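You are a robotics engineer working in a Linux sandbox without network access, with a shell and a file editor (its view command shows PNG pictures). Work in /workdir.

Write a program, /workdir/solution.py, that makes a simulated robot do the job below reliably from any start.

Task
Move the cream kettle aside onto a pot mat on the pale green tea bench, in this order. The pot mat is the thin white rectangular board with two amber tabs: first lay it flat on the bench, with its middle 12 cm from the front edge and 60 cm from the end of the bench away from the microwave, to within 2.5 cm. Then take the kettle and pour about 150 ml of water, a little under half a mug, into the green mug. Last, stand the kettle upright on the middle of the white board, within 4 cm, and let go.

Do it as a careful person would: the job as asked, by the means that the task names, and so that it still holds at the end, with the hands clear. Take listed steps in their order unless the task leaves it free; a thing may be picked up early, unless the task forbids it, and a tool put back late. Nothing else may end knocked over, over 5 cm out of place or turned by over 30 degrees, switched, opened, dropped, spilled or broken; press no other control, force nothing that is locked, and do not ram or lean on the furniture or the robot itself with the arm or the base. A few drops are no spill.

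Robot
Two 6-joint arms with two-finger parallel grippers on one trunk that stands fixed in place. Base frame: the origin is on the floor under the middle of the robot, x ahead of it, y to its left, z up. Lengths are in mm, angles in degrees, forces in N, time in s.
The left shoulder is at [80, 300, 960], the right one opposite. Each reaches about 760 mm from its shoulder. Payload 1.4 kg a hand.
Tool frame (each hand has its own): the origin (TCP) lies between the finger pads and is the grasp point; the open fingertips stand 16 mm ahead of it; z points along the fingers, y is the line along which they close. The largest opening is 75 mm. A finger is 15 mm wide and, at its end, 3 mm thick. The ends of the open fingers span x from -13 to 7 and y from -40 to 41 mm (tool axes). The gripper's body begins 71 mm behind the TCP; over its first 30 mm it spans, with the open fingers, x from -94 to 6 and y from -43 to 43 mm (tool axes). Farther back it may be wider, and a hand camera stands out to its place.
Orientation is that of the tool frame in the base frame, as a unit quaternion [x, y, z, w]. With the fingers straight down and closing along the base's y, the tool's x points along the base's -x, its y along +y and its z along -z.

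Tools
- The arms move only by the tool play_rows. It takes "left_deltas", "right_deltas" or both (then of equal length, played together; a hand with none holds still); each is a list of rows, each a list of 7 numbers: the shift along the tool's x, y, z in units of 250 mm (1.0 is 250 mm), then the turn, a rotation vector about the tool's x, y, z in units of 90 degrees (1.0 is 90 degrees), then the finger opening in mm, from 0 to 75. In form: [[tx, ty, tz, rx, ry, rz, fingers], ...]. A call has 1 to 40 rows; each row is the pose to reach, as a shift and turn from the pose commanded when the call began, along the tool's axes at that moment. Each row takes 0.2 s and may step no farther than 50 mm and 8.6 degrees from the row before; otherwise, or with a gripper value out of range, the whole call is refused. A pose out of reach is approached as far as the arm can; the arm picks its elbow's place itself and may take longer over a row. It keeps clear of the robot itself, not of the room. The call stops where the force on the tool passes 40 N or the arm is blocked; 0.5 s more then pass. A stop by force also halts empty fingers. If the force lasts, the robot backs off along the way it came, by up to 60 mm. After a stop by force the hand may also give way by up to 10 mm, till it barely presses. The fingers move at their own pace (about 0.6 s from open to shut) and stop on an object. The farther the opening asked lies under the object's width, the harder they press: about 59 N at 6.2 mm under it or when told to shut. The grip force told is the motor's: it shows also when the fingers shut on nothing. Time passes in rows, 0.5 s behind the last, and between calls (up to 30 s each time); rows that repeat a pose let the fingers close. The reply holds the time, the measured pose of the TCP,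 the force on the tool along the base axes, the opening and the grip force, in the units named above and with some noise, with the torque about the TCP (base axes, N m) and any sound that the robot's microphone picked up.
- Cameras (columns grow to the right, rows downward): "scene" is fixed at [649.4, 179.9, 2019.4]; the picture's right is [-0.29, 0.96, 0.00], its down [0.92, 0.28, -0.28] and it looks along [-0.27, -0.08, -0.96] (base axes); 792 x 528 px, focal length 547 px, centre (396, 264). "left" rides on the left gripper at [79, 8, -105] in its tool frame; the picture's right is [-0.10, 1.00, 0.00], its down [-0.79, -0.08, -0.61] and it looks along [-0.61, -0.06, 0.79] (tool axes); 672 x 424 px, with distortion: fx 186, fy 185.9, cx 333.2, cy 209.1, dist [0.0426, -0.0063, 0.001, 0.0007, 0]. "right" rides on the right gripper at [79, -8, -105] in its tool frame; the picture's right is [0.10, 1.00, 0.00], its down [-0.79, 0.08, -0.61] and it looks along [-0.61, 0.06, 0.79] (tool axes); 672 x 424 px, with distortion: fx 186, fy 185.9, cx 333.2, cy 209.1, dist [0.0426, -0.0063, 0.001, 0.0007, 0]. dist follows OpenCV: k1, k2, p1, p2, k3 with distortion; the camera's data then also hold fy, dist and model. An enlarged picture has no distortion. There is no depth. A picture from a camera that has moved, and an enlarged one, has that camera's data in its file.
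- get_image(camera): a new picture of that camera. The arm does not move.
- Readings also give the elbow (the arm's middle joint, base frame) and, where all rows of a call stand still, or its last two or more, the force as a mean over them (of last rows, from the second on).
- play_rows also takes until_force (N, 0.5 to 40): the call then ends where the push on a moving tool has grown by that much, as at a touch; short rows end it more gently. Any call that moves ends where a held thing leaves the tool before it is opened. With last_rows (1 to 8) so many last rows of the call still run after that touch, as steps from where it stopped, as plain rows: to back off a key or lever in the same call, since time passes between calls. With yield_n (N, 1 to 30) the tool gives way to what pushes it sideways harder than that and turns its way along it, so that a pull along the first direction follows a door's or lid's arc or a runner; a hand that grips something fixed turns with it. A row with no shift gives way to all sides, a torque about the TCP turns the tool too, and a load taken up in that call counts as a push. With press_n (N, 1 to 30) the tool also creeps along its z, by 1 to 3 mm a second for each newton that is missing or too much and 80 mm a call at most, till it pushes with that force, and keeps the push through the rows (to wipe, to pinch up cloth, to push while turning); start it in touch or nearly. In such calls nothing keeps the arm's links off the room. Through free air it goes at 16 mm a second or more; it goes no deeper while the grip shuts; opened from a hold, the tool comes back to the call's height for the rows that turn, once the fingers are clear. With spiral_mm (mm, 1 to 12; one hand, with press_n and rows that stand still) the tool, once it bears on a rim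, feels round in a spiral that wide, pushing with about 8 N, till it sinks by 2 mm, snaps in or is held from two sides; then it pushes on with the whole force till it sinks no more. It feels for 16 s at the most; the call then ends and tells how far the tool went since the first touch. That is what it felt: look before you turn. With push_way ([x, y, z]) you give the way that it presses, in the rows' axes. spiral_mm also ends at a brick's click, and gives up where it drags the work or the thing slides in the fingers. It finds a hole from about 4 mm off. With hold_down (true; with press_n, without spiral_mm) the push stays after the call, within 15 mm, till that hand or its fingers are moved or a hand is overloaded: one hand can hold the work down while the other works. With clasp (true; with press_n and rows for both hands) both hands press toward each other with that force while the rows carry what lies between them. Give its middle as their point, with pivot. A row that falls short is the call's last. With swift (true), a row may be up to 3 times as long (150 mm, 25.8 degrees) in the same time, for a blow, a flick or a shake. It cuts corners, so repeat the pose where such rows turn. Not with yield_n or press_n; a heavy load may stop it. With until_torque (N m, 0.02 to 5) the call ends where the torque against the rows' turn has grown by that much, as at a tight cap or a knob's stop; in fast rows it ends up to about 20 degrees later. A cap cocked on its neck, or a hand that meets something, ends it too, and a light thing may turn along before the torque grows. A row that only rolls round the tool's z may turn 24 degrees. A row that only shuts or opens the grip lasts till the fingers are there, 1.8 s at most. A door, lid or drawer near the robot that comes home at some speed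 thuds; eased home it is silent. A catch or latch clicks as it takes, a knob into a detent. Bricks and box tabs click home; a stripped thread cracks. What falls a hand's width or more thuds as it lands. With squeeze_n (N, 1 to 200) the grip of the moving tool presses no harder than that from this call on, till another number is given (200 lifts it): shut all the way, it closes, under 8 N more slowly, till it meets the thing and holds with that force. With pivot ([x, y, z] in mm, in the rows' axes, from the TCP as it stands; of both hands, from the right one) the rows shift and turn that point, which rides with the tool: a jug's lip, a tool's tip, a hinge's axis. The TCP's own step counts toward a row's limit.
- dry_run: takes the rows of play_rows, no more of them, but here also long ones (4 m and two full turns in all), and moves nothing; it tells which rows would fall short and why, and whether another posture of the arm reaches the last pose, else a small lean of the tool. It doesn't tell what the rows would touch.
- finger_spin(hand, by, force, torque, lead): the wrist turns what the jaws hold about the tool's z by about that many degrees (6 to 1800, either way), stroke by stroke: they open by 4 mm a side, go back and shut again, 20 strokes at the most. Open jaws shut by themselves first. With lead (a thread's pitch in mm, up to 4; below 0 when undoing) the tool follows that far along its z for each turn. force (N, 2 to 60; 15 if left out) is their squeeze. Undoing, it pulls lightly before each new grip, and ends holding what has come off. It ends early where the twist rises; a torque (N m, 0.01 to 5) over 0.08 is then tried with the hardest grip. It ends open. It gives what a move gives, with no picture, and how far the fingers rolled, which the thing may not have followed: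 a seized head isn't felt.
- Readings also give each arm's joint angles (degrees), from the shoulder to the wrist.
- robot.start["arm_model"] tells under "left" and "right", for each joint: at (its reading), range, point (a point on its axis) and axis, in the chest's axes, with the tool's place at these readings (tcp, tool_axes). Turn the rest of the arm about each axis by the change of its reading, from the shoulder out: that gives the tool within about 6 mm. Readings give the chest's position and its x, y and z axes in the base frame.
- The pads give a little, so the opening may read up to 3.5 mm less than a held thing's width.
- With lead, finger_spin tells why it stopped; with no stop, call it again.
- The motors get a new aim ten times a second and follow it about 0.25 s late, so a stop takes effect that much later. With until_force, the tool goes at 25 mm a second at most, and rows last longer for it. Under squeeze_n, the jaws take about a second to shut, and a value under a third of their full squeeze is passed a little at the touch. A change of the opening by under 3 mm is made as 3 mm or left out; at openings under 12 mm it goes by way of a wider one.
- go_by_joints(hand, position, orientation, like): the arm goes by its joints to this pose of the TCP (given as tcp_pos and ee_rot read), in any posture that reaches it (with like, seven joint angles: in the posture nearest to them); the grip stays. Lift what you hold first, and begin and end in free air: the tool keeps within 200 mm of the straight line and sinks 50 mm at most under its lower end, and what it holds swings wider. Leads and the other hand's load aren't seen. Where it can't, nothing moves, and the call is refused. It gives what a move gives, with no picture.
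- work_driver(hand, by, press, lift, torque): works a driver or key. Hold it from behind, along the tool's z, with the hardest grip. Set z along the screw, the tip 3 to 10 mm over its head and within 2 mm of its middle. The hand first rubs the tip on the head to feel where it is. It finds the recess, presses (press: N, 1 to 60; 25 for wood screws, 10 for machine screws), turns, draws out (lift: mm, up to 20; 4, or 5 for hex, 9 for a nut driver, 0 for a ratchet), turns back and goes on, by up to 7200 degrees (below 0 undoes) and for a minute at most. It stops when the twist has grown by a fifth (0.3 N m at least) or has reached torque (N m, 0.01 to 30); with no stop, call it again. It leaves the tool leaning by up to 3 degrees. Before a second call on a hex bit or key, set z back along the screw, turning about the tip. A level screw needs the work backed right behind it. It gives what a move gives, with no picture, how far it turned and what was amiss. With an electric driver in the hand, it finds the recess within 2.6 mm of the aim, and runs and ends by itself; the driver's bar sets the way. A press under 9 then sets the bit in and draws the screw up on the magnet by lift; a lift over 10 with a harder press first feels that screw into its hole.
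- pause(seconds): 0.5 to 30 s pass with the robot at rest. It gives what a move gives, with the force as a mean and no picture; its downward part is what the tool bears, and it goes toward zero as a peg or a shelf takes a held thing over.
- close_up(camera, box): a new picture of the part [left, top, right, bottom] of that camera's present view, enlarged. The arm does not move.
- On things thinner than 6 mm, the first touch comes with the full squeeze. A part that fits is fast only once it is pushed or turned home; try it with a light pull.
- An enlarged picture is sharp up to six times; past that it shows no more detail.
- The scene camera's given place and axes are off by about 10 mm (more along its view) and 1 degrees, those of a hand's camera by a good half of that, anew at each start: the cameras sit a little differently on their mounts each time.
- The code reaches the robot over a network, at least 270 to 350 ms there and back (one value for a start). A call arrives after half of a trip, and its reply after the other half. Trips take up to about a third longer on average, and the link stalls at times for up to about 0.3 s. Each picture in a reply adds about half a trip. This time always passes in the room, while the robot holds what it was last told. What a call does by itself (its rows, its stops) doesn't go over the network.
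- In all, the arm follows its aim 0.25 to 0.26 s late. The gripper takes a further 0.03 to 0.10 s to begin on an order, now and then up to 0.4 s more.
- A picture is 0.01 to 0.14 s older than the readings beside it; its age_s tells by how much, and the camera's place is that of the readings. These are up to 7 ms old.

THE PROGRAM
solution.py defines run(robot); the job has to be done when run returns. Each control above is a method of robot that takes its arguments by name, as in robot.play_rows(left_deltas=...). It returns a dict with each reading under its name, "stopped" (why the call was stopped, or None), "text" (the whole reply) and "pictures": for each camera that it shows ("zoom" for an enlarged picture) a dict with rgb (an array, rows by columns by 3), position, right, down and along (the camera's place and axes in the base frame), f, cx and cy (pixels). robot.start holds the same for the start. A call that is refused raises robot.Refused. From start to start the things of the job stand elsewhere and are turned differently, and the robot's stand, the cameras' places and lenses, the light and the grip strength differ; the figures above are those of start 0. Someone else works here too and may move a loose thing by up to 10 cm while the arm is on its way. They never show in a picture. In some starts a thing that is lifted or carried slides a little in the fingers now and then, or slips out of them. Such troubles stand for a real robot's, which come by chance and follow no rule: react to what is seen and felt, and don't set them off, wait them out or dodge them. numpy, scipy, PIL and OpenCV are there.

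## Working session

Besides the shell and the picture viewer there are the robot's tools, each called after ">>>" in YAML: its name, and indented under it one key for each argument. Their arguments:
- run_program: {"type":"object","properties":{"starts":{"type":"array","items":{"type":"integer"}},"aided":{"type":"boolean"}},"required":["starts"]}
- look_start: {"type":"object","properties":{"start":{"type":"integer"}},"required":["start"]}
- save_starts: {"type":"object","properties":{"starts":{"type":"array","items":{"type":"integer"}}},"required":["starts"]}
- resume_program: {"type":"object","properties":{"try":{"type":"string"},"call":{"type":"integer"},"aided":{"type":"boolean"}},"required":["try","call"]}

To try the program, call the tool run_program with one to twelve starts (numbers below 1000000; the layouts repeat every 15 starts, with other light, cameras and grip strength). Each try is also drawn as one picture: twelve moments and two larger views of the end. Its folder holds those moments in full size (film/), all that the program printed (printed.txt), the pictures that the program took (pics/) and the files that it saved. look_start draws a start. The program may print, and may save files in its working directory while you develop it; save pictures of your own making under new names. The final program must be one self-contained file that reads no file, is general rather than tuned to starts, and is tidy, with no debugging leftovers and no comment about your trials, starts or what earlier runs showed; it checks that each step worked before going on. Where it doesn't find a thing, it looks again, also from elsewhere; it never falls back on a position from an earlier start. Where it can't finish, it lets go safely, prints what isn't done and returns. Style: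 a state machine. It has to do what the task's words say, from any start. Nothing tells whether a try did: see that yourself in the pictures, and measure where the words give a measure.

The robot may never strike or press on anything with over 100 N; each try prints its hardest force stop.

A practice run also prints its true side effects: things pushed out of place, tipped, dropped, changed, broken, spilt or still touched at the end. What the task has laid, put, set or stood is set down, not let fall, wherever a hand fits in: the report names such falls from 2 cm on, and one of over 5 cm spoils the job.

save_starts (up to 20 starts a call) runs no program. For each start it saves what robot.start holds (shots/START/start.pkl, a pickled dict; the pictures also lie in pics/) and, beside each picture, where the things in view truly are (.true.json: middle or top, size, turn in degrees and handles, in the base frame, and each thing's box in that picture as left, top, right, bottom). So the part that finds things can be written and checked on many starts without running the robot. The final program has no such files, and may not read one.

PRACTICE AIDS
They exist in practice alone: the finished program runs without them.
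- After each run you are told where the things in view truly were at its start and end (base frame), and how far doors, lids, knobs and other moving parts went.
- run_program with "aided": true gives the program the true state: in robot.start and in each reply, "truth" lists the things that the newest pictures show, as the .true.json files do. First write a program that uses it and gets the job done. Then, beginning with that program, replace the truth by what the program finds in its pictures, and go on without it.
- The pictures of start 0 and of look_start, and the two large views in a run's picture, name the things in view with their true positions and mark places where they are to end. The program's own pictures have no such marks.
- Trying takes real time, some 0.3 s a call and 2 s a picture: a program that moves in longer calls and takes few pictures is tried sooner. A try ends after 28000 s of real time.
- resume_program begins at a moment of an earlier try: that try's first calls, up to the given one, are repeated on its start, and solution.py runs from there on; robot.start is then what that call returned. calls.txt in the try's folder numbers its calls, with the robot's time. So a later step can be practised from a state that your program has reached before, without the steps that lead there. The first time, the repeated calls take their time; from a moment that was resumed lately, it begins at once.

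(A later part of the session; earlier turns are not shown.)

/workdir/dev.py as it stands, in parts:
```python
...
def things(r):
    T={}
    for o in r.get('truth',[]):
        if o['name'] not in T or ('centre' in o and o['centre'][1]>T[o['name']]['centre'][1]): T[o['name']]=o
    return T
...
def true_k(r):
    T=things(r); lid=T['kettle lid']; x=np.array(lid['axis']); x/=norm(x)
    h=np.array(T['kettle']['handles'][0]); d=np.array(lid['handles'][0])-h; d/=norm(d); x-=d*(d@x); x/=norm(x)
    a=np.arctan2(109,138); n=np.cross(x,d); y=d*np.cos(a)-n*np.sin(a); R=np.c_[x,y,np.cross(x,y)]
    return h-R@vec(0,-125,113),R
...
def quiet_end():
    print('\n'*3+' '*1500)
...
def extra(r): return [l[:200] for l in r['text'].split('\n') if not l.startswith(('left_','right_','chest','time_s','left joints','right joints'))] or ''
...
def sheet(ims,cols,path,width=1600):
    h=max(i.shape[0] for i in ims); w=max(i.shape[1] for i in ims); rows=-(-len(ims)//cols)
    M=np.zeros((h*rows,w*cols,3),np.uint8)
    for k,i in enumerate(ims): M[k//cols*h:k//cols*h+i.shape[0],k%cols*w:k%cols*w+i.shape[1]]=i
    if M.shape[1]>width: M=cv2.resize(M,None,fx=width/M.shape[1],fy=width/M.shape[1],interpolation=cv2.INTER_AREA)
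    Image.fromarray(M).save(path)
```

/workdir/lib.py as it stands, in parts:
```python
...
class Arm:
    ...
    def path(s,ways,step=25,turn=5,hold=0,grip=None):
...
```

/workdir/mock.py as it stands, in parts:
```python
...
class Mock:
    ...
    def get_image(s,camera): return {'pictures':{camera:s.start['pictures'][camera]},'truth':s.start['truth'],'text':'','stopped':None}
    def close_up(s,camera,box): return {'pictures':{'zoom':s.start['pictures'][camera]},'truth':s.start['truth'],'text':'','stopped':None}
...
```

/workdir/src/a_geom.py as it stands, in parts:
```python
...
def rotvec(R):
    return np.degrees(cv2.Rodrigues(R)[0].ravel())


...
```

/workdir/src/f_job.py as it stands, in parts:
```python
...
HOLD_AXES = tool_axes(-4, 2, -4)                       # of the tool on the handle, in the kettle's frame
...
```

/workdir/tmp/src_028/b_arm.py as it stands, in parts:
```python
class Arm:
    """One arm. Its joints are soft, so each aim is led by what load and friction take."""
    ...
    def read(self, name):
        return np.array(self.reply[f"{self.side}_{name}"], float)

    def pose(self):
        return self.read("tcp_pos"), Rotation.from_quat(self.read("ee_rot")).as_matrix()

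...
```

>>> run_program:
  starts: [3,4,11,5,7,9]
  aided: true

```text
start 3: the program ran to its end; ended at 225 s after 88 calls; force stops 0; side effects: none; picture: runs/029_start3/film.png
truly, at the start (base frame, mm): place mat blank middle [436.0, -195.0, 902.0], turned -90.0 degrees; tea bench top [608.0, 100.0, 900.0], turned -90.0 degrees; kettle middle [688.0, 87.0, 1014.0], turned -90.0 degrees; mug middle [488.0, 242.0, 947.0], turned -6.0 degrees; microwave timer dial middle [438.0, 417.0, 997.0], turned to 0.0 degrees (shut 0.0, open 300.0); microwave power dial middle [438.0, 417.0, 1094.0], turned to 180.0 degrees (shut 0.0, open 180.0); teaspoon middle [370.0, -461.0, 907.0], turned -90.0 degrees; kitchen scale tare button middle [442.0, -496.0, 919.0], slid to -0.0 (shut 0.0, open 2.0); kitchen scale middle [528.0, -441.0, 909.0], turned -90.0 degrees; tea bench first drawer middle [511.0, 430.0, 797.0], slid to 0.0 (shut 0.0, open 320.0); microwave door middle [466.0, 646.0, 1041.0], turned to 0.0 degrees (shut 0.0, open 100.0); kettle switch middle [591.0, 63.0, 938.0], turned to 0.0 degrees (shut 0.0, open 14.0); tea bench second drawer middle [511.0, -230.0, 797.0], slid to 0.0 (shut 0.0, open 320.0); toaster browning dial middle [540.0, -171.0, 938.0], turned to 100.0 degrees (shut 0.0, open 250.0); kettle lid middle [689.0, 115.0, 1115.0], turned to -0.0 degrees (shut 0.0, open 82.0); kettle base middle [688.0, 118.0, 911.0], turned -90.0 degrees
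truly, at the end (base frame, mm): place mat blank middle [441.0, -49.0, 902.0], turned -90.0 degrees; tea bench top [608.0, 100.0, 900.0], turned -90.0 degrees; kettle middle [433.0, -71.0, 1002.0], turned -97.0 degrees; mug middle [488.0, 242.0, 947.0], turned -6.0 degrees; toaster browning dial middle [540.0, -171.0, 938.0], turned to 100.0 degrees (shut 0.0, open 250.0); kettle lid middle [437.0, -43.0, 1103.0], turned to -0.0 degrees (shut 0.0, open 82.0); toaster cancel button middle [543.0, -111.0, 938.0], slid to -0.0 (shut 0.0, open 2.0); kettle switch middle [334.0, -82.0, 926.0], turned to 0.0 degrees (shut 0.0, open 14.0); toaster lever middle [649.0, -141.0, 1026.0], slid to -0.0 (shut 0.0, open 76.0); teaspoon middle [370.0, -461.0, 907.0], turned -90.0 degrees; toaster middle [680.0, -141.0, 995.0], turned -90.0 degrees; kitchen scale tare button middle [442.0, -496.0, 919.0], slid to -0.0 (shut 0.0, open 2.0); tea bench second drawer middle [511.0, -230.0, 797.0], slid to 0.0 (shut 0.0, open 320.0); kitchen scale middle [528.0, -441.0, 909.0], turned -90.0 degrees; mug middle [768.0, -301.0, 947.0], turned 30.0 degrees; kettle base middle [688.0, 118.0, 911.0], turned -90.0 degrees
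truly, parts that move: microwave timer dial turns from 0 (shut) to 300 (open) degrees: 0 at the start, 0 to 0 on the way, 0 at the end; microwave power dial turns from 0 (shut) to 180 (open) degrees: 180 at the start, 180 to 180 on the way, 180 at the end; kitchen scale tare button slides from 0 (shut) to 2 (open) mm: -0 at the start, -0 to -0 on the way, -0 at the end; tea bench first drawer slides from 0 (shut) to 320 (open) mm: 0 at the start, 0 to 0 on the way, 0 at the end; microwave door turns from 0 (shut) to 100 (open) degrees: 0 at the start, 0 to 0 on the way, 0 at the end; kettle switch turns from 0 (shut) to 14 (open) degrees: 0 at the start, 0 to 0 on the way, 0 at the end; tea bench second drawer slides from 0 (shut) to 320 (open) mm: 0 at the start, 0 to 0 on the way, 0 at the end; toaster browning dial turns from 0 (shut) to 250 (open) degrees: 100 at the start, 100 to 100 on the way, 100 at the end
 -23.1  70.4] tilt 50.2 rot err [ 0.3  0.3 -0.3] trk [-1.7 -1.3  6.1] lead 48 gap 19.8 peak 82.1
80 194.5 [aim] mug err [ 1.8 -6. ] lip true [-62.  -25.4  71.2] est [-62.4 -23.3  70.4] tilt 50.1 rot err [ 0.3  0.2 -0.2] Mug@s79:0.63/67 Mug@r80:0.58/82 Kettle@s79:0.77/141 Kettle@r80:0.66/77
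81 194.5 [gauge] level 45.0 Mug@r81:0.67/82 W 45.0:0.133 seen 4.0
83 205.8 [bring_back] K [ 248.5  168.1 1000.7] tilt 50.5 est-true [ 4.  -3.  -0.8] [ 0.4 -0.5 -0.5] trk [-1.7 -1.3  6.1] lead 48 gap 19.8 Mat@s83:0.83/122 Mat@s83:0.83/122
85 214.5 [hover] K [404.2 -58.5 934.7] tilt 7.8 est-true [ 4.4 -0.6 19.7] [ 0.1 -1.1 -0.9] trk [ -2.5   7.3 -10. ] lead 60 gap 20.2 Kettle@s85:0.78/180 Mat@s85:0.64/50 Mat@s85:0.64/50
88 224.9 [set_down] 
Step 'set_down' failed: the left arm does not reach [ 336. -152. 1034.].
88 224.9 [give_up] 
Not done: stand the kettle on the mat.


                                                                                                                                                                                                                                                                                                                                                                                                                                                                                                                                                                                                                                                                                                                                                                                                                                                                                                                                                                                                                                                                                                                                                                                                                                                                                                                                                                                                                                                                                                                                                            
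END 224.9 level 45.0 peak 82.1 todo ['stand the kettle on the mat'] {'survey': 3, 'slide_mat': 2, 'aim': 9, 'gauge': 8, 'pour': 7}

start 4: the program ran to its end; ended at 34 s after 9 calls; force stops 0; side effects: none; picture: runs/029_start4/film.png
truly, at the start (base frame, mm): place mat blank middle [389.0, -240.0, 902.0], turned -90.0 degrees; tea bench top [608.0, 100.0, 900.0], turned -90.0 degrees; kettle middle [688.0, 87.0, 1014.0], turned -90.0 degrees; mug middle [418.0, 216.0, 947.0], turned 9.0 degrees; microwave timer dial middle [438.0, 417.0, 997.0], turned to 0.0 degrees (shut 0.0, open 300.0); microwave power dial middle [438.0, 417.0, 1094.0], turned to 180.0 degrees (shut 0.0, open 180.0); teaspoon middle [370.0, -546.0, 907.0], turned -90.0 degrees; kitchen scale middle [528.0, -526.0, 909.0], turned -90.0 degrees; tea bench first drawer middle [511.0, 430.0, 797.0], slid to 0.0 (shut 0.0, open 320.0); toaster browning dial middle [540.0, -256.0, 938.0], turned to 100.0 degrees (shut 0.0, open 250.0); kettle switch middle [591.0, 63.0, 938.0], turned to 0.0 degrees (shut 0.0, open 14.0); microwave door middle [466.0, 646.0, 1041.0], turned to 0.0 degrees (shut 0.0, open 100.0); toaster cancel button middle [543.0, -196.0, 938.0], slid to -0.0 (shut 0.0, open 2.0); tea bench second drawer middle [511.0, -230.0, 797.0], slid to 0.0 (shut 0.0, open 320.0); kitchen door lever middle [-31.0, 563.0, 1021.0], turned to -0.0 degrees (shut 0.0, open 40.0); kettle lid middle [689.0, 115.0, 1115.0], turned to -0.0 degrees (shut 0.0, open 82.0)
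truly, at the end (base frame, mm): place mat blank middle [444.0, -305.0, 902.0], turned -91.0 degrees; tea bench top [608.0, 100.0, 900.0], turned -90.0 degrees; kettle middle [688.0, 87.0, 1014.0], turned -90.0 degrees; mug middle [418.0, 216.0, 947.0], turned 9.0 degrees; microwave timer dial middle [438.0, 417.0, 997.0], turned to 0.0 degrees (shut 0.0, open 300.0); microwave power dial middle [438.0, 417.0, 1094.0], turned to 180.0 degrees (shut 0.0, open 180.0); teaspoon middle [370.0, -546.0, 907.0], turned -90.0 degrees; kitchen scale tare button middle [442.0, -581.0, 919.0], slid to -0.0 (shut 0.0, open 2.0); kitchen scale middle [528.0, -526.0, 909.0], turned -90.0 degrees; toaster browning dial middle [540.0, -256.0, 938.0], turned to 100.0 degrees (shut 0.0, open 250.0); tea bench first drawer middle [511.0, 430.0, 797.0], slid to 0.0 (shut 0.0, open 320.0); toaster cancel button middle [543.0, -196.0, 938.0], slid to -0.0 (shut 0.0, open 2.0); kettle switch middle [591.0, 63.0, 938.0], turned to 0.0 degrees (shut 0.0, open 14.0); tea bench second drawer middle [511.0, -230.0, 797.0], slid to 0.0 (shut 0.0, open 320.0); microwave door middle [466.0, 646.0, 1041.0], turned to 0.0 degrees (shut 0.0, open 100.0); kitchen door lever middle [-31.0, 563.0, 1021.0], turned to -0.0 degrees (shut 0.0, open 40.0)
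truly, parts that move: microwave timer dial turns from 0 (shut) to 300 (open) degrees: 0 at the start, 0 to 0 on the way, 0 at the end; microwave power dial turns from 0 (shut) to 180 (open) degrees: 180 at the start, 180 to 180 on the way, 180 at the end; tea bench first drawer slides from 0 (shut) to 320 (open) mm: 0 at the start, 0 to 0 on the way, 0 at the end; toaster browning dial turns from 0 (shut) to 250 (open) degrees: 100 at the start, 100 to 100 on the way, 100 at the end; kettle switch turns from 0 (shut) to 14 (open) degrees: 0 at the start, 0 to 0 on the way, 0 at the end; microwave door turns from 0 (shut) to 100 (open) degrees: 0 at the start, 0 to 0 on the way, 0 at the end; toaster cancel button slides from 0 (shut) to 2 (open) mm: -0 at the start, -0 to -0 on the way, -0 at the end; tea bench second drawer slides from 0 (shut) to 320 (open) mm: 0 at the start, 0 to 0 on the way, 0 at the end
3 7.2 [survey] mat true [ -61. -190.] yaw -90.0 est [ -56.9 -190. ] Mat@s2:0.82/120 Mat@r3:0.80/106 Bench@r3:0.58/103
   >> 8 30.6 ['stopped in row 12 (right hand): the arm was blocked (hand on something outside); the commanded pose is now the measured one']
8 30.6 [slide_mat] mat true [ -12. -244.] yaw -92.0 Mat@r5:0.79/110
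Step 'slide_mat' failed: the right arm does not reach [399. -75. 920.].
9 33.5 [give_up] 
Not done: pour the water; stand the kettle on the mat; lay the mat.


                                                                                                                                                                                                                                                                                                                                                                                                                                                                                                                                                                                                                                                                                                                                                                                                                                                                                                                                                                                                                                                                                                                                                                                                                                                                                                                                                                                                                                                                                                                                                            
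END 33.5 level 0.0 peak 0.0 todo ['pour the water', 'stand the kettle on the mat', 'lay the mat'] {}

start 11: the program ran to its end; ended at 237 s after 84 calls; force stops 0; side effects: none; picture: runs/029_start11/film.png
truly, at the start (base frame, mm): place mat blank middle [419.0, -180.0, 902.0], turned -90.0 degrees; tea bench top [608.0, 100.0, 900.0], turned -90.0 degrees; kettle middle [688.0, 87.0, 1014.0], turned -90.0 degrees; mug middle [445.0, 179.0, 947.0], turned 7.0 degrees; microwave timer dial middle [438.0, 417.0, 997.0], turned to 0.0 degrees (shut 0.0, open 300.0); teaspoon middle [370.0, -460.0, 907.0], turned -90.0 degrees; microwave power dial middle [438.0, 417.0, 1094.0], turned to 180.0 degrees (shut 0.0, open 180.0); kitchen scale tare button middle [442.0, -495.0, 919.0], slid to -0.0 (shut 0.0, open 2.0); kitchen scale middle [528.0, -440.0, 909.0], turned -90.0 degrees; tea bench first drawer middle [511.0, 430.0, 797.0], slid to 0.0 (shut 0.0, open 320.0); microwave door middle [466.0, 646.0, 1041.0], turned to 0.0 degrees (shut 0.0, open 100.0); kettle switch middle [591.0, 63.0, 938.0], turned to 0.0 degrees (shut 0.0, open 14.0); tea bench second drawer middle [511.0, -230.0, 797.0], slid to 0.0 (shut 0.0, open 320.0); toaster browning dial middle [540.0, -170.0, 938.0], turned to 100.0 degrees (shut 0.0, open 250.0); kitchen door lever middle [-31.0, 563.0, 1021.0], turned to -0.0 degrees (shut 0.0, open 40.0); kettle lid middle [689.0, 115.0, 1115.0], turned to -0.0 degrees (shut 0.0, open 82.0)
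truly, at the end (base frame, mm): place mat blank middle [453.0, -47.0, 902.0], turned -90.0 degrees; tea bench top [608.0, 100.0, 900.0], turned -90.0 degrees; kettle middle [421.0, -115.0, 1002.0], turned -90.0 degrees; mug middle [445.0, 179.0, 947.0], turned 7.0 degrees; kettle lid middle [422.0, -87.0, 1103.0], turned to -0.0 degrees (shut 0.0, open 82.0); kettle switch middle [325.0, -139.0, 926.0], turned to 0.0 degrees (shut 0.0, open 14.0); teaspoon middle [370.0, -460.0, 907.0], turned -90.0 degrees; kitchen scale tare button middle [442.0, -495.0, 919.0], slid to -0.0 (shut 0.0, open 2.0); toaster browning dial middle [540.0, -170.0, 938.0], turned to 100.0 degrees (shut 0.0, open 250.0); kitchen scale middle [528.0, -440.0, 909.0], turned -90.0 degrees; toaster lever middle [649.0, -140.0, 1026.0], slid to -0.0 (shut 0.0, open 76.0); tea bench second drawer middle [511.0, -230.0, 797.0], slid to 0.0 (shut 0.0, open 320.0); toaster middle [680.0, -140.0, 995.0], turned -90.0 degrees
truly, parts that move: microwave timer dial turns from 0 (shut) to 300 (open) degrees: 0 at the start, 0 to 0 on the way, 0 at the end; microwave power dial turns from 0 (shut) to 180 (open) degrees: 180 at the start, 180 to 180 on the way, 180 at the end; kitchen scale tare button slides from 0 (shut) to 2 (open) mm: -0 at the start, -0 to -0 on the way, -0 at the end; tea bench first drawer slides from 0 (shut) to 320 (open) mm: 0 at the start, 0 to 0 on the way, 0 at the end; microwave door turns from 0 (shut) to 100 (open) degrees: 0 at the start, 0 to 0 on the way, 0 at the end; kettle switch turns from 0 (shut) to 14 (open) degrees: 0 at the start, 0 to 0 on the way, 0 at the end; tea bench second drawer slides from 0 (shut) to 320 (open) mm: 0 at the start, 0 to 0 on the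 way, 0 at the end; toaster browning dial turns from 0 (shut) to 250 (open) degrees: 100 at the start, 100 to 100 on the way, 100 at the end
Mug@s67:0.60/62 Mug@r68:0.61/82 Kettle@s67:0.20/68! Kettle@r68:0.28/61!
74 206.3 [line_up] lip true [  76.4 -148.8  118.3] est [-59.5 -25.7 138.9] tilt 59.1 rot err [ 11.3 -41.1  40.1] trk [4.2 0.4 0.8] lead 31 gap 21.3 bearing -66 view [ 39.8  35.4  21.   47.9  56.1 -95.4]
76 206.3 [aim] mug err [-5.2  2.1] lip true [  77.  -148.5  118.2] est [-59.4 -27.5 138.9] tilt 58.8 rot err [ 11.  -41.1  40.2] Mug@s75:0.53/48 Mug@r76:0.55/82 Kettle@s75:0.19/71! Kettle@r76:0.25/45!
Step 'line_up' failed: it was tried too often.
   >> 78 222.7 ['heard: click']
80 222.7 [hover] K [407.3 -53.7 943.4] tilt 32.8 est-true [-5.4 38.7 44.8] [ 15.3 -35.   43.4] trk [-1.8 17.4 11.9] lead 37 gap 21.6 Kettle@s79:0.30/121! Kettle@r80:0.32/59! Mat@s79:0.31/74! Mat@s79:0.23/52!
84 236.4 [set_down] 
84 236.4 [give_up] 
Not done: pour the water; stand the kettle on the mat.


                                                                                                                                                                                                                                                                                                                                                                                                                                                                                                                                                                                                                                                                                                                                                                                                                                                                                                                                                                                                                                                                                                                                                                                                                                                                                                                                                                                                                                                      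                                                                                                      
END 236.4 level 0.0 peak 0.0 todo ['pour the water', 'stand the kettle on the mat'] {'survey': 3, 'slide_mat': 2, 'line_up': 6, 'aim': 5}

start 5: the program ran to its end; ended at 207 s after 83 calls; force stops 0; side effects: none; picture: runs/029_start5/film.png
truly, at the start (base frame, mm): place mat blank middle [455.0, -251.0, 902.0], turned -90.0 degrees; tea bench top [608.0, 150.0, 900.0], turned -90.0 degrees; kettle middle [688.0, 137.0, 1014.0], turned -90.0 degrees; mug middle [456.0, 331.0, 947.0], turned 135.0 degrees; microwave timer dial middle [438.0, 467.0, 997.0], turned to 0.0 degrees (shut 0.0, open 300.0); teaspoon middle [416.0, -470.0, 907.0], turned -90.0 degrees; microwave power dial middle [438.0, 467.0, 1094.0], turned to 180.0 degrees (shut 0.0, open 180.0); kitchen scale tare button middle [488.0, -505.0, 919.0], slid to -0.0 (shut 0.0, open 2.0); kitchen scale middle [574.0, -450.0, 909.0], turned -90.0 degrees; kettle switch middle [591.0, 113.0, 938.0], turned to 0.0 degrees (shut 0.0, open 14.0); tea bench first drawer middle [511.0, 480.0, 797.0], slid to 0.0 (shut 0.0, open 320.0); kettle lid middle [689.0, 165.0, 1115.0], turned to -0.0 degrees (shut 0.0, open 82.0); kettle base middle [688.0, 168.0, 911.0], turned -90.0 degrees; microwave door middle [466.0, 696.0, 1041.0], turned to 0.0 degrees (shut 0.0, open 100.0)
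truly, at the end (base frame, mm): place mat blank middle [449.0, -8.0, 902.0], turned -91.0 degrees; tea bench top [608.0, 150.0, 900.0], turned -90.0 degrees; kettle middle [441.0, -29.0, 1002.0], turned -98.0 degrees; mug middle [456.0, 331.0, 947.0], turned 135.0 degrees; kettle switch middle [342.0, -40.0, 926.0], turned to 0.0 degrees (shut 0.0, open 14.0); kettle lid middle [445.0, -2.0, 1103.0], turned to -0.0 degrees (shut 0.0, open 82.0); teaspoon middle [416.0, -470.0, 907.0], turned -90.0 degrees; kitchen scale tare button middle [488.0, -505.0, 919.0], slid to -0.0 (shut 0.0, open 2.0); toaster cancel button middle [589.0, -120.0, 938.0], slid to -0.0 (shut 0.0, open 2.0); tea bench second drawer middle [511.0, -180.0, 797.0], slid to 0.0 (shut 0.0, open 320.0); kitchen scale middle [574.0, -450.0, 909.0], turned -90.0 degrees; toaster lever middle [695.0, -150.0, 1026.0], slid to -0.0 (shut 0.0, open 76.0); toaster middle [726.0, -150.0, 995.0], turned -90.0 degrees
truly, parts that move: microwave timer dial turns from 0 (shut) to 300 (open) degrees: 0 at the start, 0 to 0 on the way, 0 at the end; microwave power dial turns from 0 (shut) to 180 (open) degrees: 180 at the start, 180 to 180 on the way, 180 at the end; kitchen scale tare button slides from 0 (shut) to 2 (open) mm: -0 at the start, -0 to -0 on the way, -0 at the end; kettle switch turns from 0 (shut) to 14 (open) degrees: 0 at the start, 0 to 0 on the way, 0 at the end; tea bench first drawer slides from 0 (shut) to 320 (open) mm: 0 at the start, 0 to 0 on the way, 0 at the end; kettle lid turns from 0 (shut) to 82 (open) degrees: -0 at the start, -0 to -0 on the way, -0 at the end; microwave door turns from 0 (shut) to 100 (open) degrees: 0 at the start, 0 to 0 on the way, 0 at the end; toaster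 browning dial turns from 0 (shut) to 250 (open) degrees: 100 at the start, 100 to 100 on the way, 100 at the end
ip true [-65.9 -26.1  66.2] est [-64.  -22.9  68.3] tilt 50.7 rot err [ 0.5  0.3 -0.4] trk [-2.6  0.5  5.2] lead 39 gap 20.2 peak 82.5
72 171.0 [aim] mug err [-9.1 -5. ] lip true [-66.7 -25.6  66.1] est [-64.  -22.8  68.5] tilt 50.5 rot err [ 0.3  0.6 -0.5] Mug@s71:0.69/63 Mug@r72:0.66/83 Kettle@s71:0.67/121 Kettle@r72:0.69/78
73 171.0 [gauge] level 44.5 Mug@r73:0.71/82 W 44.5:0.139 seen 4.0
76 184.2 [bring_back] K [266.5 199.6 997.7] tilt 50.8 est-true [-6.2 -2.2  1.4] [ 0.4 -0.4 -0.7] trk [-2.6  0.5  5.2] lead 39 gap 20.2 Mat@s76:0.83/122 Mat@s76:0.83/122
78 192.8 [hover] K [403.   -5.  952.9] tilt 1.4 est-true [-7.9  3.  11.1] [ 0.1 -0.2 -0.3] trk [-1.8  6.6  0.2] lead 54 gap 20.2 Kettle@s78:0.73/102 Mat@s78:0.75/83 Mat@s78:0.75/83
82 205.9 [set_down] 
83 205.9 [check] mat true [-1. -8.] yaw -91.0 kettle-mat [-3.6  9.7  1.9] tilt 0.1 Kettle@s83:0.62/117 Mat@s83:0.62/74 Mat@s83:0.62/74
All done.


                                                                                                                                                                                                                                                                                                                                                                                                                                                                                                                                                                                                                                                                                                                                                                                                                                                                                                                                                                                                                                                                                                                                                                                                                                                                                                                                                                                                                             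                                                                                                                               
END 205.9 level 44.5 peak 82.5 todo [] {'survey': 2, 'aim': 9, 'gauge': 8, 'pour': 7}

start 7: the program ran to its end; ended at 216 s after 86 calls; force stops 0; side effects: kettle is still touched; kettle doesn't lie flat; picture: runs/029_start7/film.png
truly, at the start (base frame, mm): place mat blank middle [386.0, -129.0, 902.0], turned -90.0 degrees; tea bench top [608.0, 200.0, 900.0], turned -90.0 degrees; kettle middle [688.0, 187.0, 1014.0], turned -90.0 degrees; mug middle [410.0, 287.0, 947.0], turned -102.0 degrees; teaspoon middle [370.0, -390.0, 907.0], turned -90.0 degrees; kitchen scale tare button middle [442.0, -425.0, 919.0], slid to -0.0 (shut 0.0, open 2.0); microwave timer dial middle [438.0, 517.0, 997.0], turned to 0.0 degrees (shut 0.0, open 300.0); microwave power dial middle [438.0, 517.0, 1094.0], turned to 180.0 degrees (shut 0.0, open 180.0); kitchen scale middle [528.0, -370.0, 909.0], turned -90.0 degrees; kettle switch middle [591.0, 163.0, 938.0], turned to 0.0 degrees (shut 0.0, open 14.0); tea bench first drawer middle [511.0, 530.0, 797.0], slid to 0.0 (shut 0.0, open 320.0); kettle lid middle [689.0, 215.0, 1115.0], turned to -0.0 degrees (shut 0.0, open 82.0); kettle base middle [688.0, 218.0, 911.0], turned -90.0 degrees; toaster cancel button middle [543.0, -40.0, 938.0], slid to -0.0 (shut 0.0, open 2.0)
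truly, at the end (base frame, mm): place mat blank middle [444.0, 61.0, 902.0], turned -91.0 degrees; tea bench top [608.0, 200.0, 900.0], turned -90.0 degrees; kettle middle [408.0, 26.0, 1041.0], turned -90.0 degrees; mug middle [410.0, 287.0, 947.0], turned -102.0 degrees; kettle lid middle [412.0, 43.0, 1144.0], turned to -0.0 degrees (shut 0.0, open 82.0); toaster browning dial middle [540.0, -100.0, 938.0], turned to 100.0 degrees (shut 0.0, open 250.0); kettle switch middle [309.0, 10.0, 966.0], turned to -0.0 degrees (shut 0.0, open 14.0); teaspoon middle [370.0, -390.0, 907.0], turned -90.0 degrees; toaster lever middle [649.0, -70.0, 1026.0], slid to -0.0 (shut 0.0, open 76.0); toaster middle [680.0, -70.0, 995.0], turned -90.0 degrees; tea bench second drawer middle [511.0, -130.0, 797.0], slid to 0.0 (shut 0.0, open 320.0); kitchen scale middle [528.0, -370.0, 909.0], turned -90.0 degrees; kettle base middle [688.0, 218.0, 911.0], turned -90.0 degrees
truly, parts that move: kitchen scale tare button slides from 0 (shut) to 2 (open) mm: -0 at the start, -0 to -0 on the way, -0 at the end; microwave timer dial turns from 0 (shut) to 300 (open) degrees: 0 at the start, 0 to 0 on the way, 0 at the end; microwave power dial turns from 0 (shut) to 180 (open) degrees: 180 at the start, 180 to 180 on the way, 180 at the end; kettle switch turns from 0 (shut) to 14 (open) degrees: 0 at the start, 0 to 0 on the way, -0 at the end; tea bench first drawer slides from 0 (shut) to 320 (open) mm: 0 at the start, 0 to 0 on the way, 0 at the end; kettle lid turns from 0 (shut) to 82 (open) degrees: -0 at the start, -0 to -0 on the way, -0 at the end; toaster cancel button slides from 0 (shut) to 2 (open) mm: -0 at the start, -0 to -0 on the way, -0 at the end; toaster browning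 dial turns from 0 (shut) to 250 (open) degrees: 100 at the start, 100 to 100 on the way, 100 at the end
0.9 -4.7 15.9] [-0.2  0.3 -0.9] trk [ 0.  -6.7 -5.4] lead 54 gap 19.5 Kettle@s84:0.69/102 Mat@s84:0.73/61 Mat@s84:0.73/61
84 205.4 [set_down] K [414.   55.9 953.1] tilt 5.3 est-true [10.9 -4.7 15.9] [-0.2  0.3 -0.9] trk [ 0.  -6.7 -5.4] lead 54 gap 19.5
Step 'set_down' failed: the left arm does not reach [ 455.  -62. 1032.].
86 215.0 [hover] K [405.1  67.6 947.3] tilt 6.5 est-true [10.3 -5.6 17.3] [-0.1  0.5 -0.7] trk [ 1.  -4.2 -6.1] lead 45 gap 19.5 Kettle@s86:0.69/99 Mat@s86:0.74/64 Mat@s86:0.74/64
86 215.0 [set_down] K [405.1  67.6 947.3] tilt 6.5 est-true [10.3 -5.6 17.3] [-0.1  0.5 -0.7] trk [ 1.  -4.2 -6.1] lead 45 gap 19.5
86 215.0 [give_up] K [405.1  67.6 947.3] tilt 6.5 est-true [10.3 -5.6 17.3] [-0.1  0.5 -0.7] trk [ 1.  -4.2 -6.1] lead 45 gap 19.5
Step 'give_up' failed: the left arm does not reach [ 457.  -60. 1030.].
Not done: stand the kettle on the mat.


                                                                                                                                                                                                                                                                                                                                                                                                                                                                                                                                                                                                                                                                                                                                                                                                                                                                                                                                                                                                                                                                                                                                                                                                                                                                                                                                                                                                                                                                    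                                                                                        
END 215.0 level 48.0 peak 82.6 todo ['stand the kettle on the mat'] {'survey': 2, 'aim': 11, 'gauge': 9, 'pour': 8}

start 9: the program ran to its end; ended at 208 s after 82 calls; force stops 0; side effects: none; picture: runs/029_start9/film.png
truly, at the start (base frame, mm): place mat blank middle [388.0, -215.0, 902.0], turned -90.0 degrees; tea bench top [608.0, 100.0, 900.0], turned -90.0 degrees; kettle middle [688.0, 87.0, 1014.0], turned -90.0 degrees; mug middle [401.0, 304.0, 947.0], turned 119.0 degrees; microwave timer dial middle [438.0, 417.0, 997.0], turned to 0.0 degrees (shut 0.0, open 300.0); microwave power dial middle [438.0, 417.0, 1094.0], turned to 180.0 degrees (shut 0.0, open 180.0); teaspoon middle [370.0, -466.0, 907.0], turned -90.0 degrees; kitchen scale tare button middle [442.0, -501.0, 919.0], slid to -0.0 (shut 0.0, open 2.0); kitchen scale middle [528.0, -446.0, 909.0], turned -90.0 degrees; tea bench first drawer middle [511.0, 430.0, 797.0], slid to 0.0 (shut 0.0, open 320.0); microwave door middle [466.0, 646.0, 1041.0], turned to 0.0 degrees (shut 0.0, open 100.0); kettle switch middle [591.0, 63.0, 938.0], turned to 0.0 degrees (shut 0.0, open 14.0); kitchen door lever middle [-31.0, 563.0, 1021.0], turned to -0.0 degrees (shut 0.0, open 40.0); toaster browning dial middle [540.0, -176.0, 938.0], turned to 100.0 degrees (shut 0.0, open 250.0); tea bench second drawer middle [511.0, -230.0, 797.0], slid to 0.0 (shut 0.0, open 320.0); kettle lid middle [689.0, 115.0, 1115.0], turned to -0.0 degrees (shut 0.0, open 82.0)
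truly, at the end (base frame, mm): place mat blank middle [442.0, -42.0, 902.0], turned -90.0 degrees; tea bench top [608.0, 100.0, 900.0], turned -90.0 degrees; kettle middle [436.0, -70.0, 1002.0], turned -101.0 degrees; mug middle [401.0, 304.0, 947.0], turned 119.0 degrees; kettle switch middle [337.0, -76.0, 926.0], turned to 0.0 degrees (shut 0.0, open 14.0); kettle lid middle [442.0, -43.0, 1103.0], turned to -0.0 degrees (shut 0.0, open 82.0); teaspoon middle [370.0, -466.0, 907.0], turned -90.0 degrees; kitchen scale tare button middle [442.0, -501.0, 919.0], slid to -0.0 (shut 0.0, open 2.0); toaster cancel button middle [543.0, -116.0, 938.0], slid to -0.0 (shut 0.0, open 2.0); kitchen scale middle [528.0, -446.0, 909.0], turned -90.0 degrees; toaster lever middle [649.0, -146.0, 1026.0], slid to -0.0 (shut 0.0, open 76.0); tea bench second drawer middle [511.0, -230.0, 797.0], slid to 0.0 (shut 0.0, open 320.0); toaster middle [680.0, -146.0, 995.0], turned -90.0 degrees
truly, parts that move: microwave timer dial turns from 0 (shut) to 300 (open) degrees: 0 at the start, 0 to 0 on the way, 0 at the end; microwave power dial turns from 0 (shut) to 180 (open) degrees: 180 at the start, 180 to 180 on the way, 180 at the end; kitchen scale tare button slides from 0 (shut) to 2 (open) mm: -0 at the start, -0 to -0 on the way, -0 at the end; tea bench first drawer slides from 0 (shut) to 320 (open) mm: 0 at the start, 0 to 0 on the way, 0 at the end; microwave door turns from 0 (shut) to 100 (open) degrees: 0 at the start, 0 to 0 on the way, 0 at the end; kettle switch turns from 0 (shut) to 14 (open) degrees: 0 at the start, 0 to 0 on the way, 0 at the end; kitchen door lever turns from 0 (shut) to 40 (open) degrees: -0 at the start, -0 to -0 on the way, -0 at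 the end; toaster browning dial turns from 0 (shut) to 250 (open) degrees: 100 at the start, 100 to 100 on the way, 100 at the end
pour] lip true [-66.9 -27.6  68.2] est [-65.8 -24.8  66.3] tilt 50.1 rot err [0.2 0.3 0.6] trk [-3.1 -1.8  2.3] lead 27 gap 20.2 peak 82.2
71 171.4 [aim] mug err [ 3.9 -3.5] lip true [-66.9 -27.6  68.2] est [-65.8 -26.4  68.7] tilt 50.1 rot err [0.6 0.  0.4] Mug@s70:0.69/63 Mug@r71:0.68/82 Kettle@s70:0.71/135 Kettle@r71:0.67/79
72 171.4 [gauge] level 44.5 Mug@r72:0.73/82 W 44.5:0.134 seen 4.0
75 184.8 [bring_back] K [198.2 184.1 998.7] tilt 50.2 est-true [ 6.6 -3.5 -1.4] [ 0.6 -0.3  0.1] trk [-3.1 -1.8  2.3] lead 27 gap 20.2 Mat@s75:0.83/122 Mat@s75:0.83/122
77 193.6 [hover] K [391.8 -24.5 963.9] tilt 4.3 est-true [ 7.2  5.6 10.3] [ 0.8 -0.4  0.4] trk [-4.6  0.   1.2] lead 58 gap 20.2 Kettle@s77:0.72/97 Mat@s77:0.74/81 Mat@s77:0.74/81
81 207.3 [set_down] 
82 207.3 [check] mat true [-8.  8.] yaw -90.0 kettle-mat [-0.3  3.2  2.3] tilt 0.1 Kettle@s82:0.61/107 Mat@s82:0.70/72 Mat@s82:0.70/72
All done.


                                                                                                                                                                                                                                                                                                                                                                                                                                                                                                                                                                                                                                                                                                                                                                                                                                                                                                                                                                                                                                                                                                                                                                                                                                                                                                                                                                                                            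                                                                                                                                                
END 207.3 level 44.5 peak 81.8 todo [] {'survey': 2, 'aim': 9, 'gauge': 8, 'pour': 7}
```

```bash
cd /workdir && cut -c1-300 runs/029_start11/printed.txt | head -16; echo; cut -c1-260 runs/029_start4/calls.txt | head -12; python3 - <<'E'
import pickle
s=pickle.load(open('/workdir/shots/4/start.pkl','rb')); print(s['arm_model']['left']['range'])
E
```

```text
3 7.2 [survey] mat true [ -31. -130.] yaw -90.0 est [ -24.1 -130.7] Mat@s2:0.81/122 Mat@r3:0.77/86 Bench@r3:0.60/107
11 32.1 [slide_mat] mat true [-12. -21.] yaw -90.0 Mat@r5:0.78/104
14 36.7 [survey] mat true [-12. -21.] yaw -90.0 est [ -6.7 -23.8] Mat@s13:0.81/122 Mat@r14:0.79/113 Bench@r14:0.62/108
23 59.4 [slide_mat] mat true [3. 2.] yaw -90.0 Mat@r16:0.79/105
27 75.8 [survey] mat true [3. 2.] yaw -90.0 est [ 7.3 -1.9] Mat@s25:0.81/122 Mat@r26:0.80/121 Bench@r26:0.62/106
28 75.8 [find_mug] mug err [-6.7  2.6] Mug@s28:0.40/62
30 84.5 [find_kettle] K [688. 118. 916.] est-true [-9.8  5.4  1.5] [-0. -0.  1.] tcp-in-K [-188.8  -84.3  141.1] gap 52.0 Kettle@s29:0.62/118
36 92.7 [approach] K [688. 118. 916.] est-true [6.3 4.3 0.7] [ 1.2 -0.6  0.5] tcp-in-K [  24.9 -118.9  115.3] gap 52.0 Kettle@l31:0.76/151 Kettle@l33:0.78/131 Kettle@l35:0.73/102
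38 94.8 [grip] K [688. 119. 916.] est-true [3.3 5.4 2.1] [1.3 0.4 0. ] tcp-in-K [  24.8 -121.7  116.2] gap 20.3 trk [-0.1 -2.5  2.5] lead 9 gap 20.3 Kettle@l38:0.62/52
39 104.2 [lift] lip true [  75.6 -157.1  135.6] est [-56.4 -28.5 161.4] tilt 55.0 rot err [ 12.2 -40.3  40.7] trk [-9.8  1.   6.7] lead 33 gap 21.3
45 117.5 [line_up] lip true [  74.  -154.7  122.2] est [-61.2 -30.4 142.1] tilt 58.2 rot err [ 11.6 -40.3  40.6] trk [-3.4  0.4  0.5] lead 38 gap 21.3 bearing -66 view [  34.6   32.6   28.1   46.1   36.4 -104.3]
47 117.5 [aim] mug err [-6.4  1.3] lip true [  74.  -154.7  122.2] est [-62.5 -30.1 142.1] tilt 58.2 rot err [ 11.6 -40.3  40.6] Mug@s46:0.57/53 Mug@r47:0.60/82 Kettle@s46:0.21/80! Kettle@r47:0.40/50!
52 139.2 [line_up] lip true [  74.7 -151.1  125.3] est [-62.2 -29.4 146. ] tilt 57.6 rot err [ 11.2 -40.6  40.4] trk [-2.8  0.3  3.3] lead 37 gap 21.3 bearing -66 view [  35.    31.1   34.    39.4   37.7 -100.4]
54 139.2 [aim] mug err [-6.4  0.8] lip true [  74.7 -151.1  125.3] est [-62.6 -29.2 146. ] tilt 57.6 rot err [ 11.2 -40.6  40.4] Mug@s53:0.55/50 Mug@r54:0.60/81 Kettle@s53:0.20/71! Kettle@r54:0.45/45!
59 161.5 [line_up] lip true [  74.5 -152.5  125.2] est [-62.5 -29.  146.6] tilt 57.9 rot err [ 11.4 -41.3  40.3] trk [-2.8  0.9  3.6] lead 37 gap 21.3 bearing -66 view [  32.3   24.3   44.1   36.5   28.2 -105.8]
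61 161.5 [aim] mug err [-5.1  1.7] lip true [  74.5 -152.5  125.2] est [-62.2 -30.5 146.6] tilt 57.9 rot err [ 11.4 -41.3  40.3] Mug@s60:0.60/62 Mug@r61:0.62/82 Kettle@s60:0.21/71! Kettle@r61:0.36/53!

1 7.2 s play_rows
2 7.6 s get_image
3 8.0 s get_image
4 19.7 s play_rows
5 20.0 s get_image
6 22.7 s play_rows
7 27.5 s play_rows
8 30.6 s play_rows
9 33.5 s play_rows
[[-148.0, 173.0], [-88.0, 118.0], [0.0, 0.0], [2.0, 175.0], [-88.0, 88.0], [2.0, 178.0], [-118.0, 118.0]]
```

View /workdir/runs/029_start11/film.png

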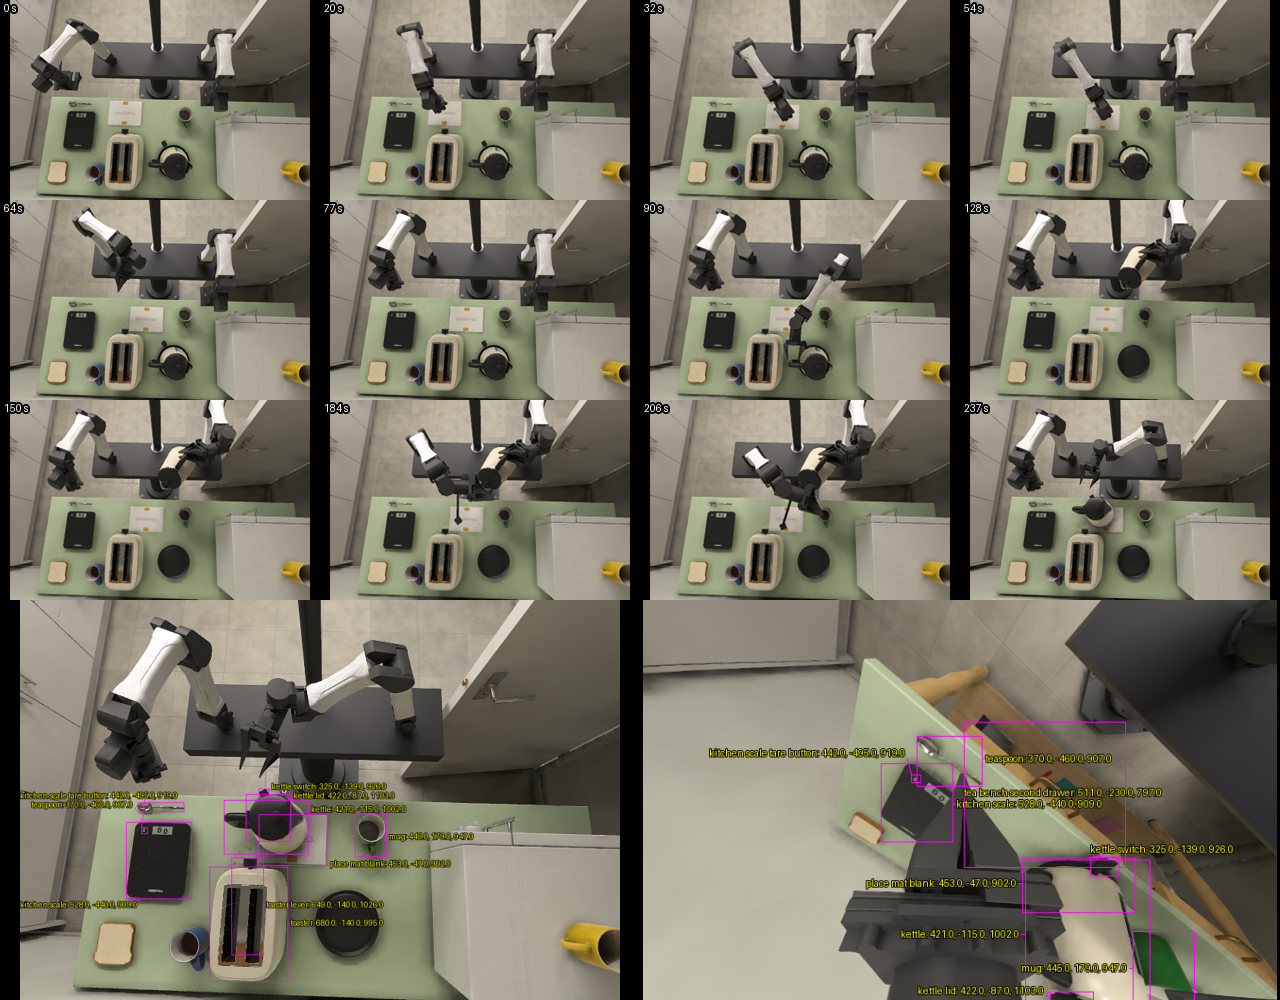

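```bash
cd /workdir && cp solution.py tmp/sol_029.py && cat > solution.py <<'E'
import sys; sys.path.insert(0,'/workdir')
from dev import *
def run(robot):
    L=Arm(robot,'left'); r=robot.get_image(camera='left'); r=robot.get_image(camera='scene')
    K,Rk=true_k(r); p,R=L.pose()
    robot.close_up(camera='scene',box=[380,40,680,240])
    quiet_end()
    print('tcp in K',Rk.T@(p-K),'rot',rotvec(Rk.T@R@HOLD_AXES.T),'gap',L.read('finger_gap'),'grip',L.read('grip_force'),'base',things(r).get('kettle base'), extra(robot.start))
E
ls runs/029_start11/pics | head -50 | tr '\n' ' '
```

```text
000_left.json 000_left.png 000_right.json 000_right.png 000_scene.json 000_scene.png 003_scene.json 003_scene.png 004_right.json 004_right.png 007_right.json 007_right.png 017_scene.json 017_scene.png 018_right.json 018_right.png 021_right.json 021_right.png 032_scene.json 032_scene.png 033_right.json 033_right.png 036_scene.json 036_scene.png 037_scene.json 037_scene.png 040_left.json 040_left.png 042_left.json 042_left.png 045_left.json 045_left.png 048_left.json 048_left.png 054_right.json 054_right.png 057_right.json 057_right.png 058_zoom.json 058_zoom.png 059_zoom.json 059_zoom.png 063_right.json 063_right.png 066_right.json 066_right.png 067_zoom.json 067_zoom.png 068_zoom.json 068_zoom.png 
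```

>>> resume_program:
  try: "029_start11"
  call: 39
  aided: true

```text
start 11: the program ran to its end; ended at 106 s after 3 calls; force stops 0; side effects: kettle tipped; kettle is still touched; kettle doesn't lie flat; picture: runs/030_start11/film.png
truly, at the start (base frame, mm): place mat blank middle [419.0, -180.0, 902.0], turned -90.0 degrees; tea bench top [608.0, 100.0, 900.0], turned -90.0 degrees; kettle middle [688.0, 87.0, 1014.0], turned -90.0 degrees; mug middle [445.0, 179.0, 947.0], turned 7.0 degrees; microwave timer dial middle [438.0, 417.0, 997.0], turned to 0.0 degrees (shut 0.0, open 300.0); teaspoon middle [370.0, -460.0, 907.0], turned -90.0 degrees; microwave power dial middle [438.0, 417.0, 1094.0], turned to 180.0 degrees (shut 0.0, open 180.0); kitchen scale tare button middle [442.0, -495.0, 919.0], slid to -0.0 (shut 0.0, open 2.0); kitchen scale middle [528.0, -440.0, 909.0], turned -90.0 degrees; tea bench first drawer middle [511.0, 430.0, 797.0], slid to 0.0 (shut 0.0, open 320.0); microwave door middle [466.0, 646.0, 1041.0], turned to 0.0 degrees (shut 0.0, open 100.0); kettle switch middle [591.0, 63.0, 938.0], turned to 0.0 degrees (shut 0.0, open 14.0); tea bench second drawer middle [511.0, -230.0, 797.0], slid to 0.0 (shut 0.0, open 320.0); toaster browning dial middle [540.0, -170.0, 938.0], turned to 100.0 degrees (shut 0.0, open 250.0); kitchen door lever middle [-31.0, 563.0, 1021.0], turned to -0.0 degrees (shut 0.0, open 40.0); kettle lid middle [689.0, 115.0, 1115.0], turned to -0.0 degrees (shut 0.0, open 82.0)
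truly, at the end (base frame, mm): place mat blank middle [453.0, -48.0, 902.0], turned -90.0 degrees; tea bench top [608.0, 100.0, 900.0], turned -90.0 degrees; kettle middle [200.0, 128.0, 1163.0], turned 134.0 degrees; mug middle [445.0, 179.0, 947.0], turned 7.0 degrees; kettle lid middle [284.0, 76.0, 1199.0], turned to -0.0 degrees (shut 0.0, open 82.0); kettle switch middle [190.0, 247.0, 1126.0], turned to -0.0 degrees (shut 0.0, open 14.0); teaspoon middle [370.0, -460.0, 907.0], turned -90.0 degrees; kitchen scale tare button middle [442.0, -495.0, 919.0], slid to -0.0 (shut 0.0, open 2.0); kitchen scale middle [528.0, -440.0, 909.0], turned -90.0 degrees; microwave power dial middle [438.0, 417.0, 1094.0], turned to 180.0 degrees (shut 0.0, open 180.0); tea bench second drawer middle [511.0, -230.0, 797.0], slid to 0.0 (shut 0.0, open 320.0)
truly, parts that move: microwave timer dial turns from 0 (shut) to 300 (open) degrees: 0 at the start, 0 to 0 on the way, 0 at the end; microwave power dial turns from 0 (shut) to 180 (open) degrees: 180 at the start, 180 to 180 on the way, 180 at the end; kitchen scale tare button slides from 0 (shut) to 2 (open) mm: -0 at the start, -0 to -0 on the way, -0 at the end; tea bench first drawer slides from 0 (shut) to 320 (open) mm: 0 at the start, 0 to 0 on the way, 0 at the end; microwave door turns from 0 (shut) to 100 (open) degrees: 0 at the start, 0 to 0 on the way, 0 at the end; kettle switch turns from 0 (shut) to 14 (open) degrees: 0 at the start, 0 to 0 on the way, -0 at the end; tea bench second drawer slides from 0 (shut) to 320 (open) mm: 0 at the start, 0 to 0 on the way, 0 at the end; toaster browning dial turns from 0 (shut) to 250 (open) degrees: 100 at the start, 100 to 100 on the way, 100 at the end



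                                                                                                                                                                                                                                                                                                                                                                                                                                                                                                                                                                                                                                                                                                                                                                                                                                                                                                                                                                                                                                                                                                                                                                                                                                                                                                                                                                                                                                                                                                                                                            
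tcp in K [  13.5 -103.5  145.8] rot [ 13.6 -40.6  40.8] gap 21.3 grip 51.6 base None
```

```bash
cd /workdir && ls runs/030_start11/pics runs/030_start11/film; rm -f tmp/a.png; python3 - <<'E'
import sys; sys.path.insert(0,'/workdir')
from dev import *
f=sorted(glob.glob('runs/030_start11/pics/*.png'))
ims=[np.array(Image.open(x).convert('RGB')) for x in ['runs/029_start11/pics/045_left.png','runs/029_start11/pics/048_left.png']+[a for a in f if 'left' in a][-1:]+[a for a in f if 'zoom' in a][-1:]]
sheet([cv2.resize(i,(756,480)) for i in ims],2,'tmp/a.png')
E
```

```text
runs/030_start11/film:
00_0s.png
01_7s.png
02_26s.png
03_32s.png
04_38s.png
05_54s.png
06_59s.png
07_76s.png
08_84s.png
09_90s.png
10_105s.png
11_106s.png

runs/030_start11/pics:
054_left.json
054_left.png
055_scene.json
055_scene.png
056_zoom.json
056_zoom.png
```

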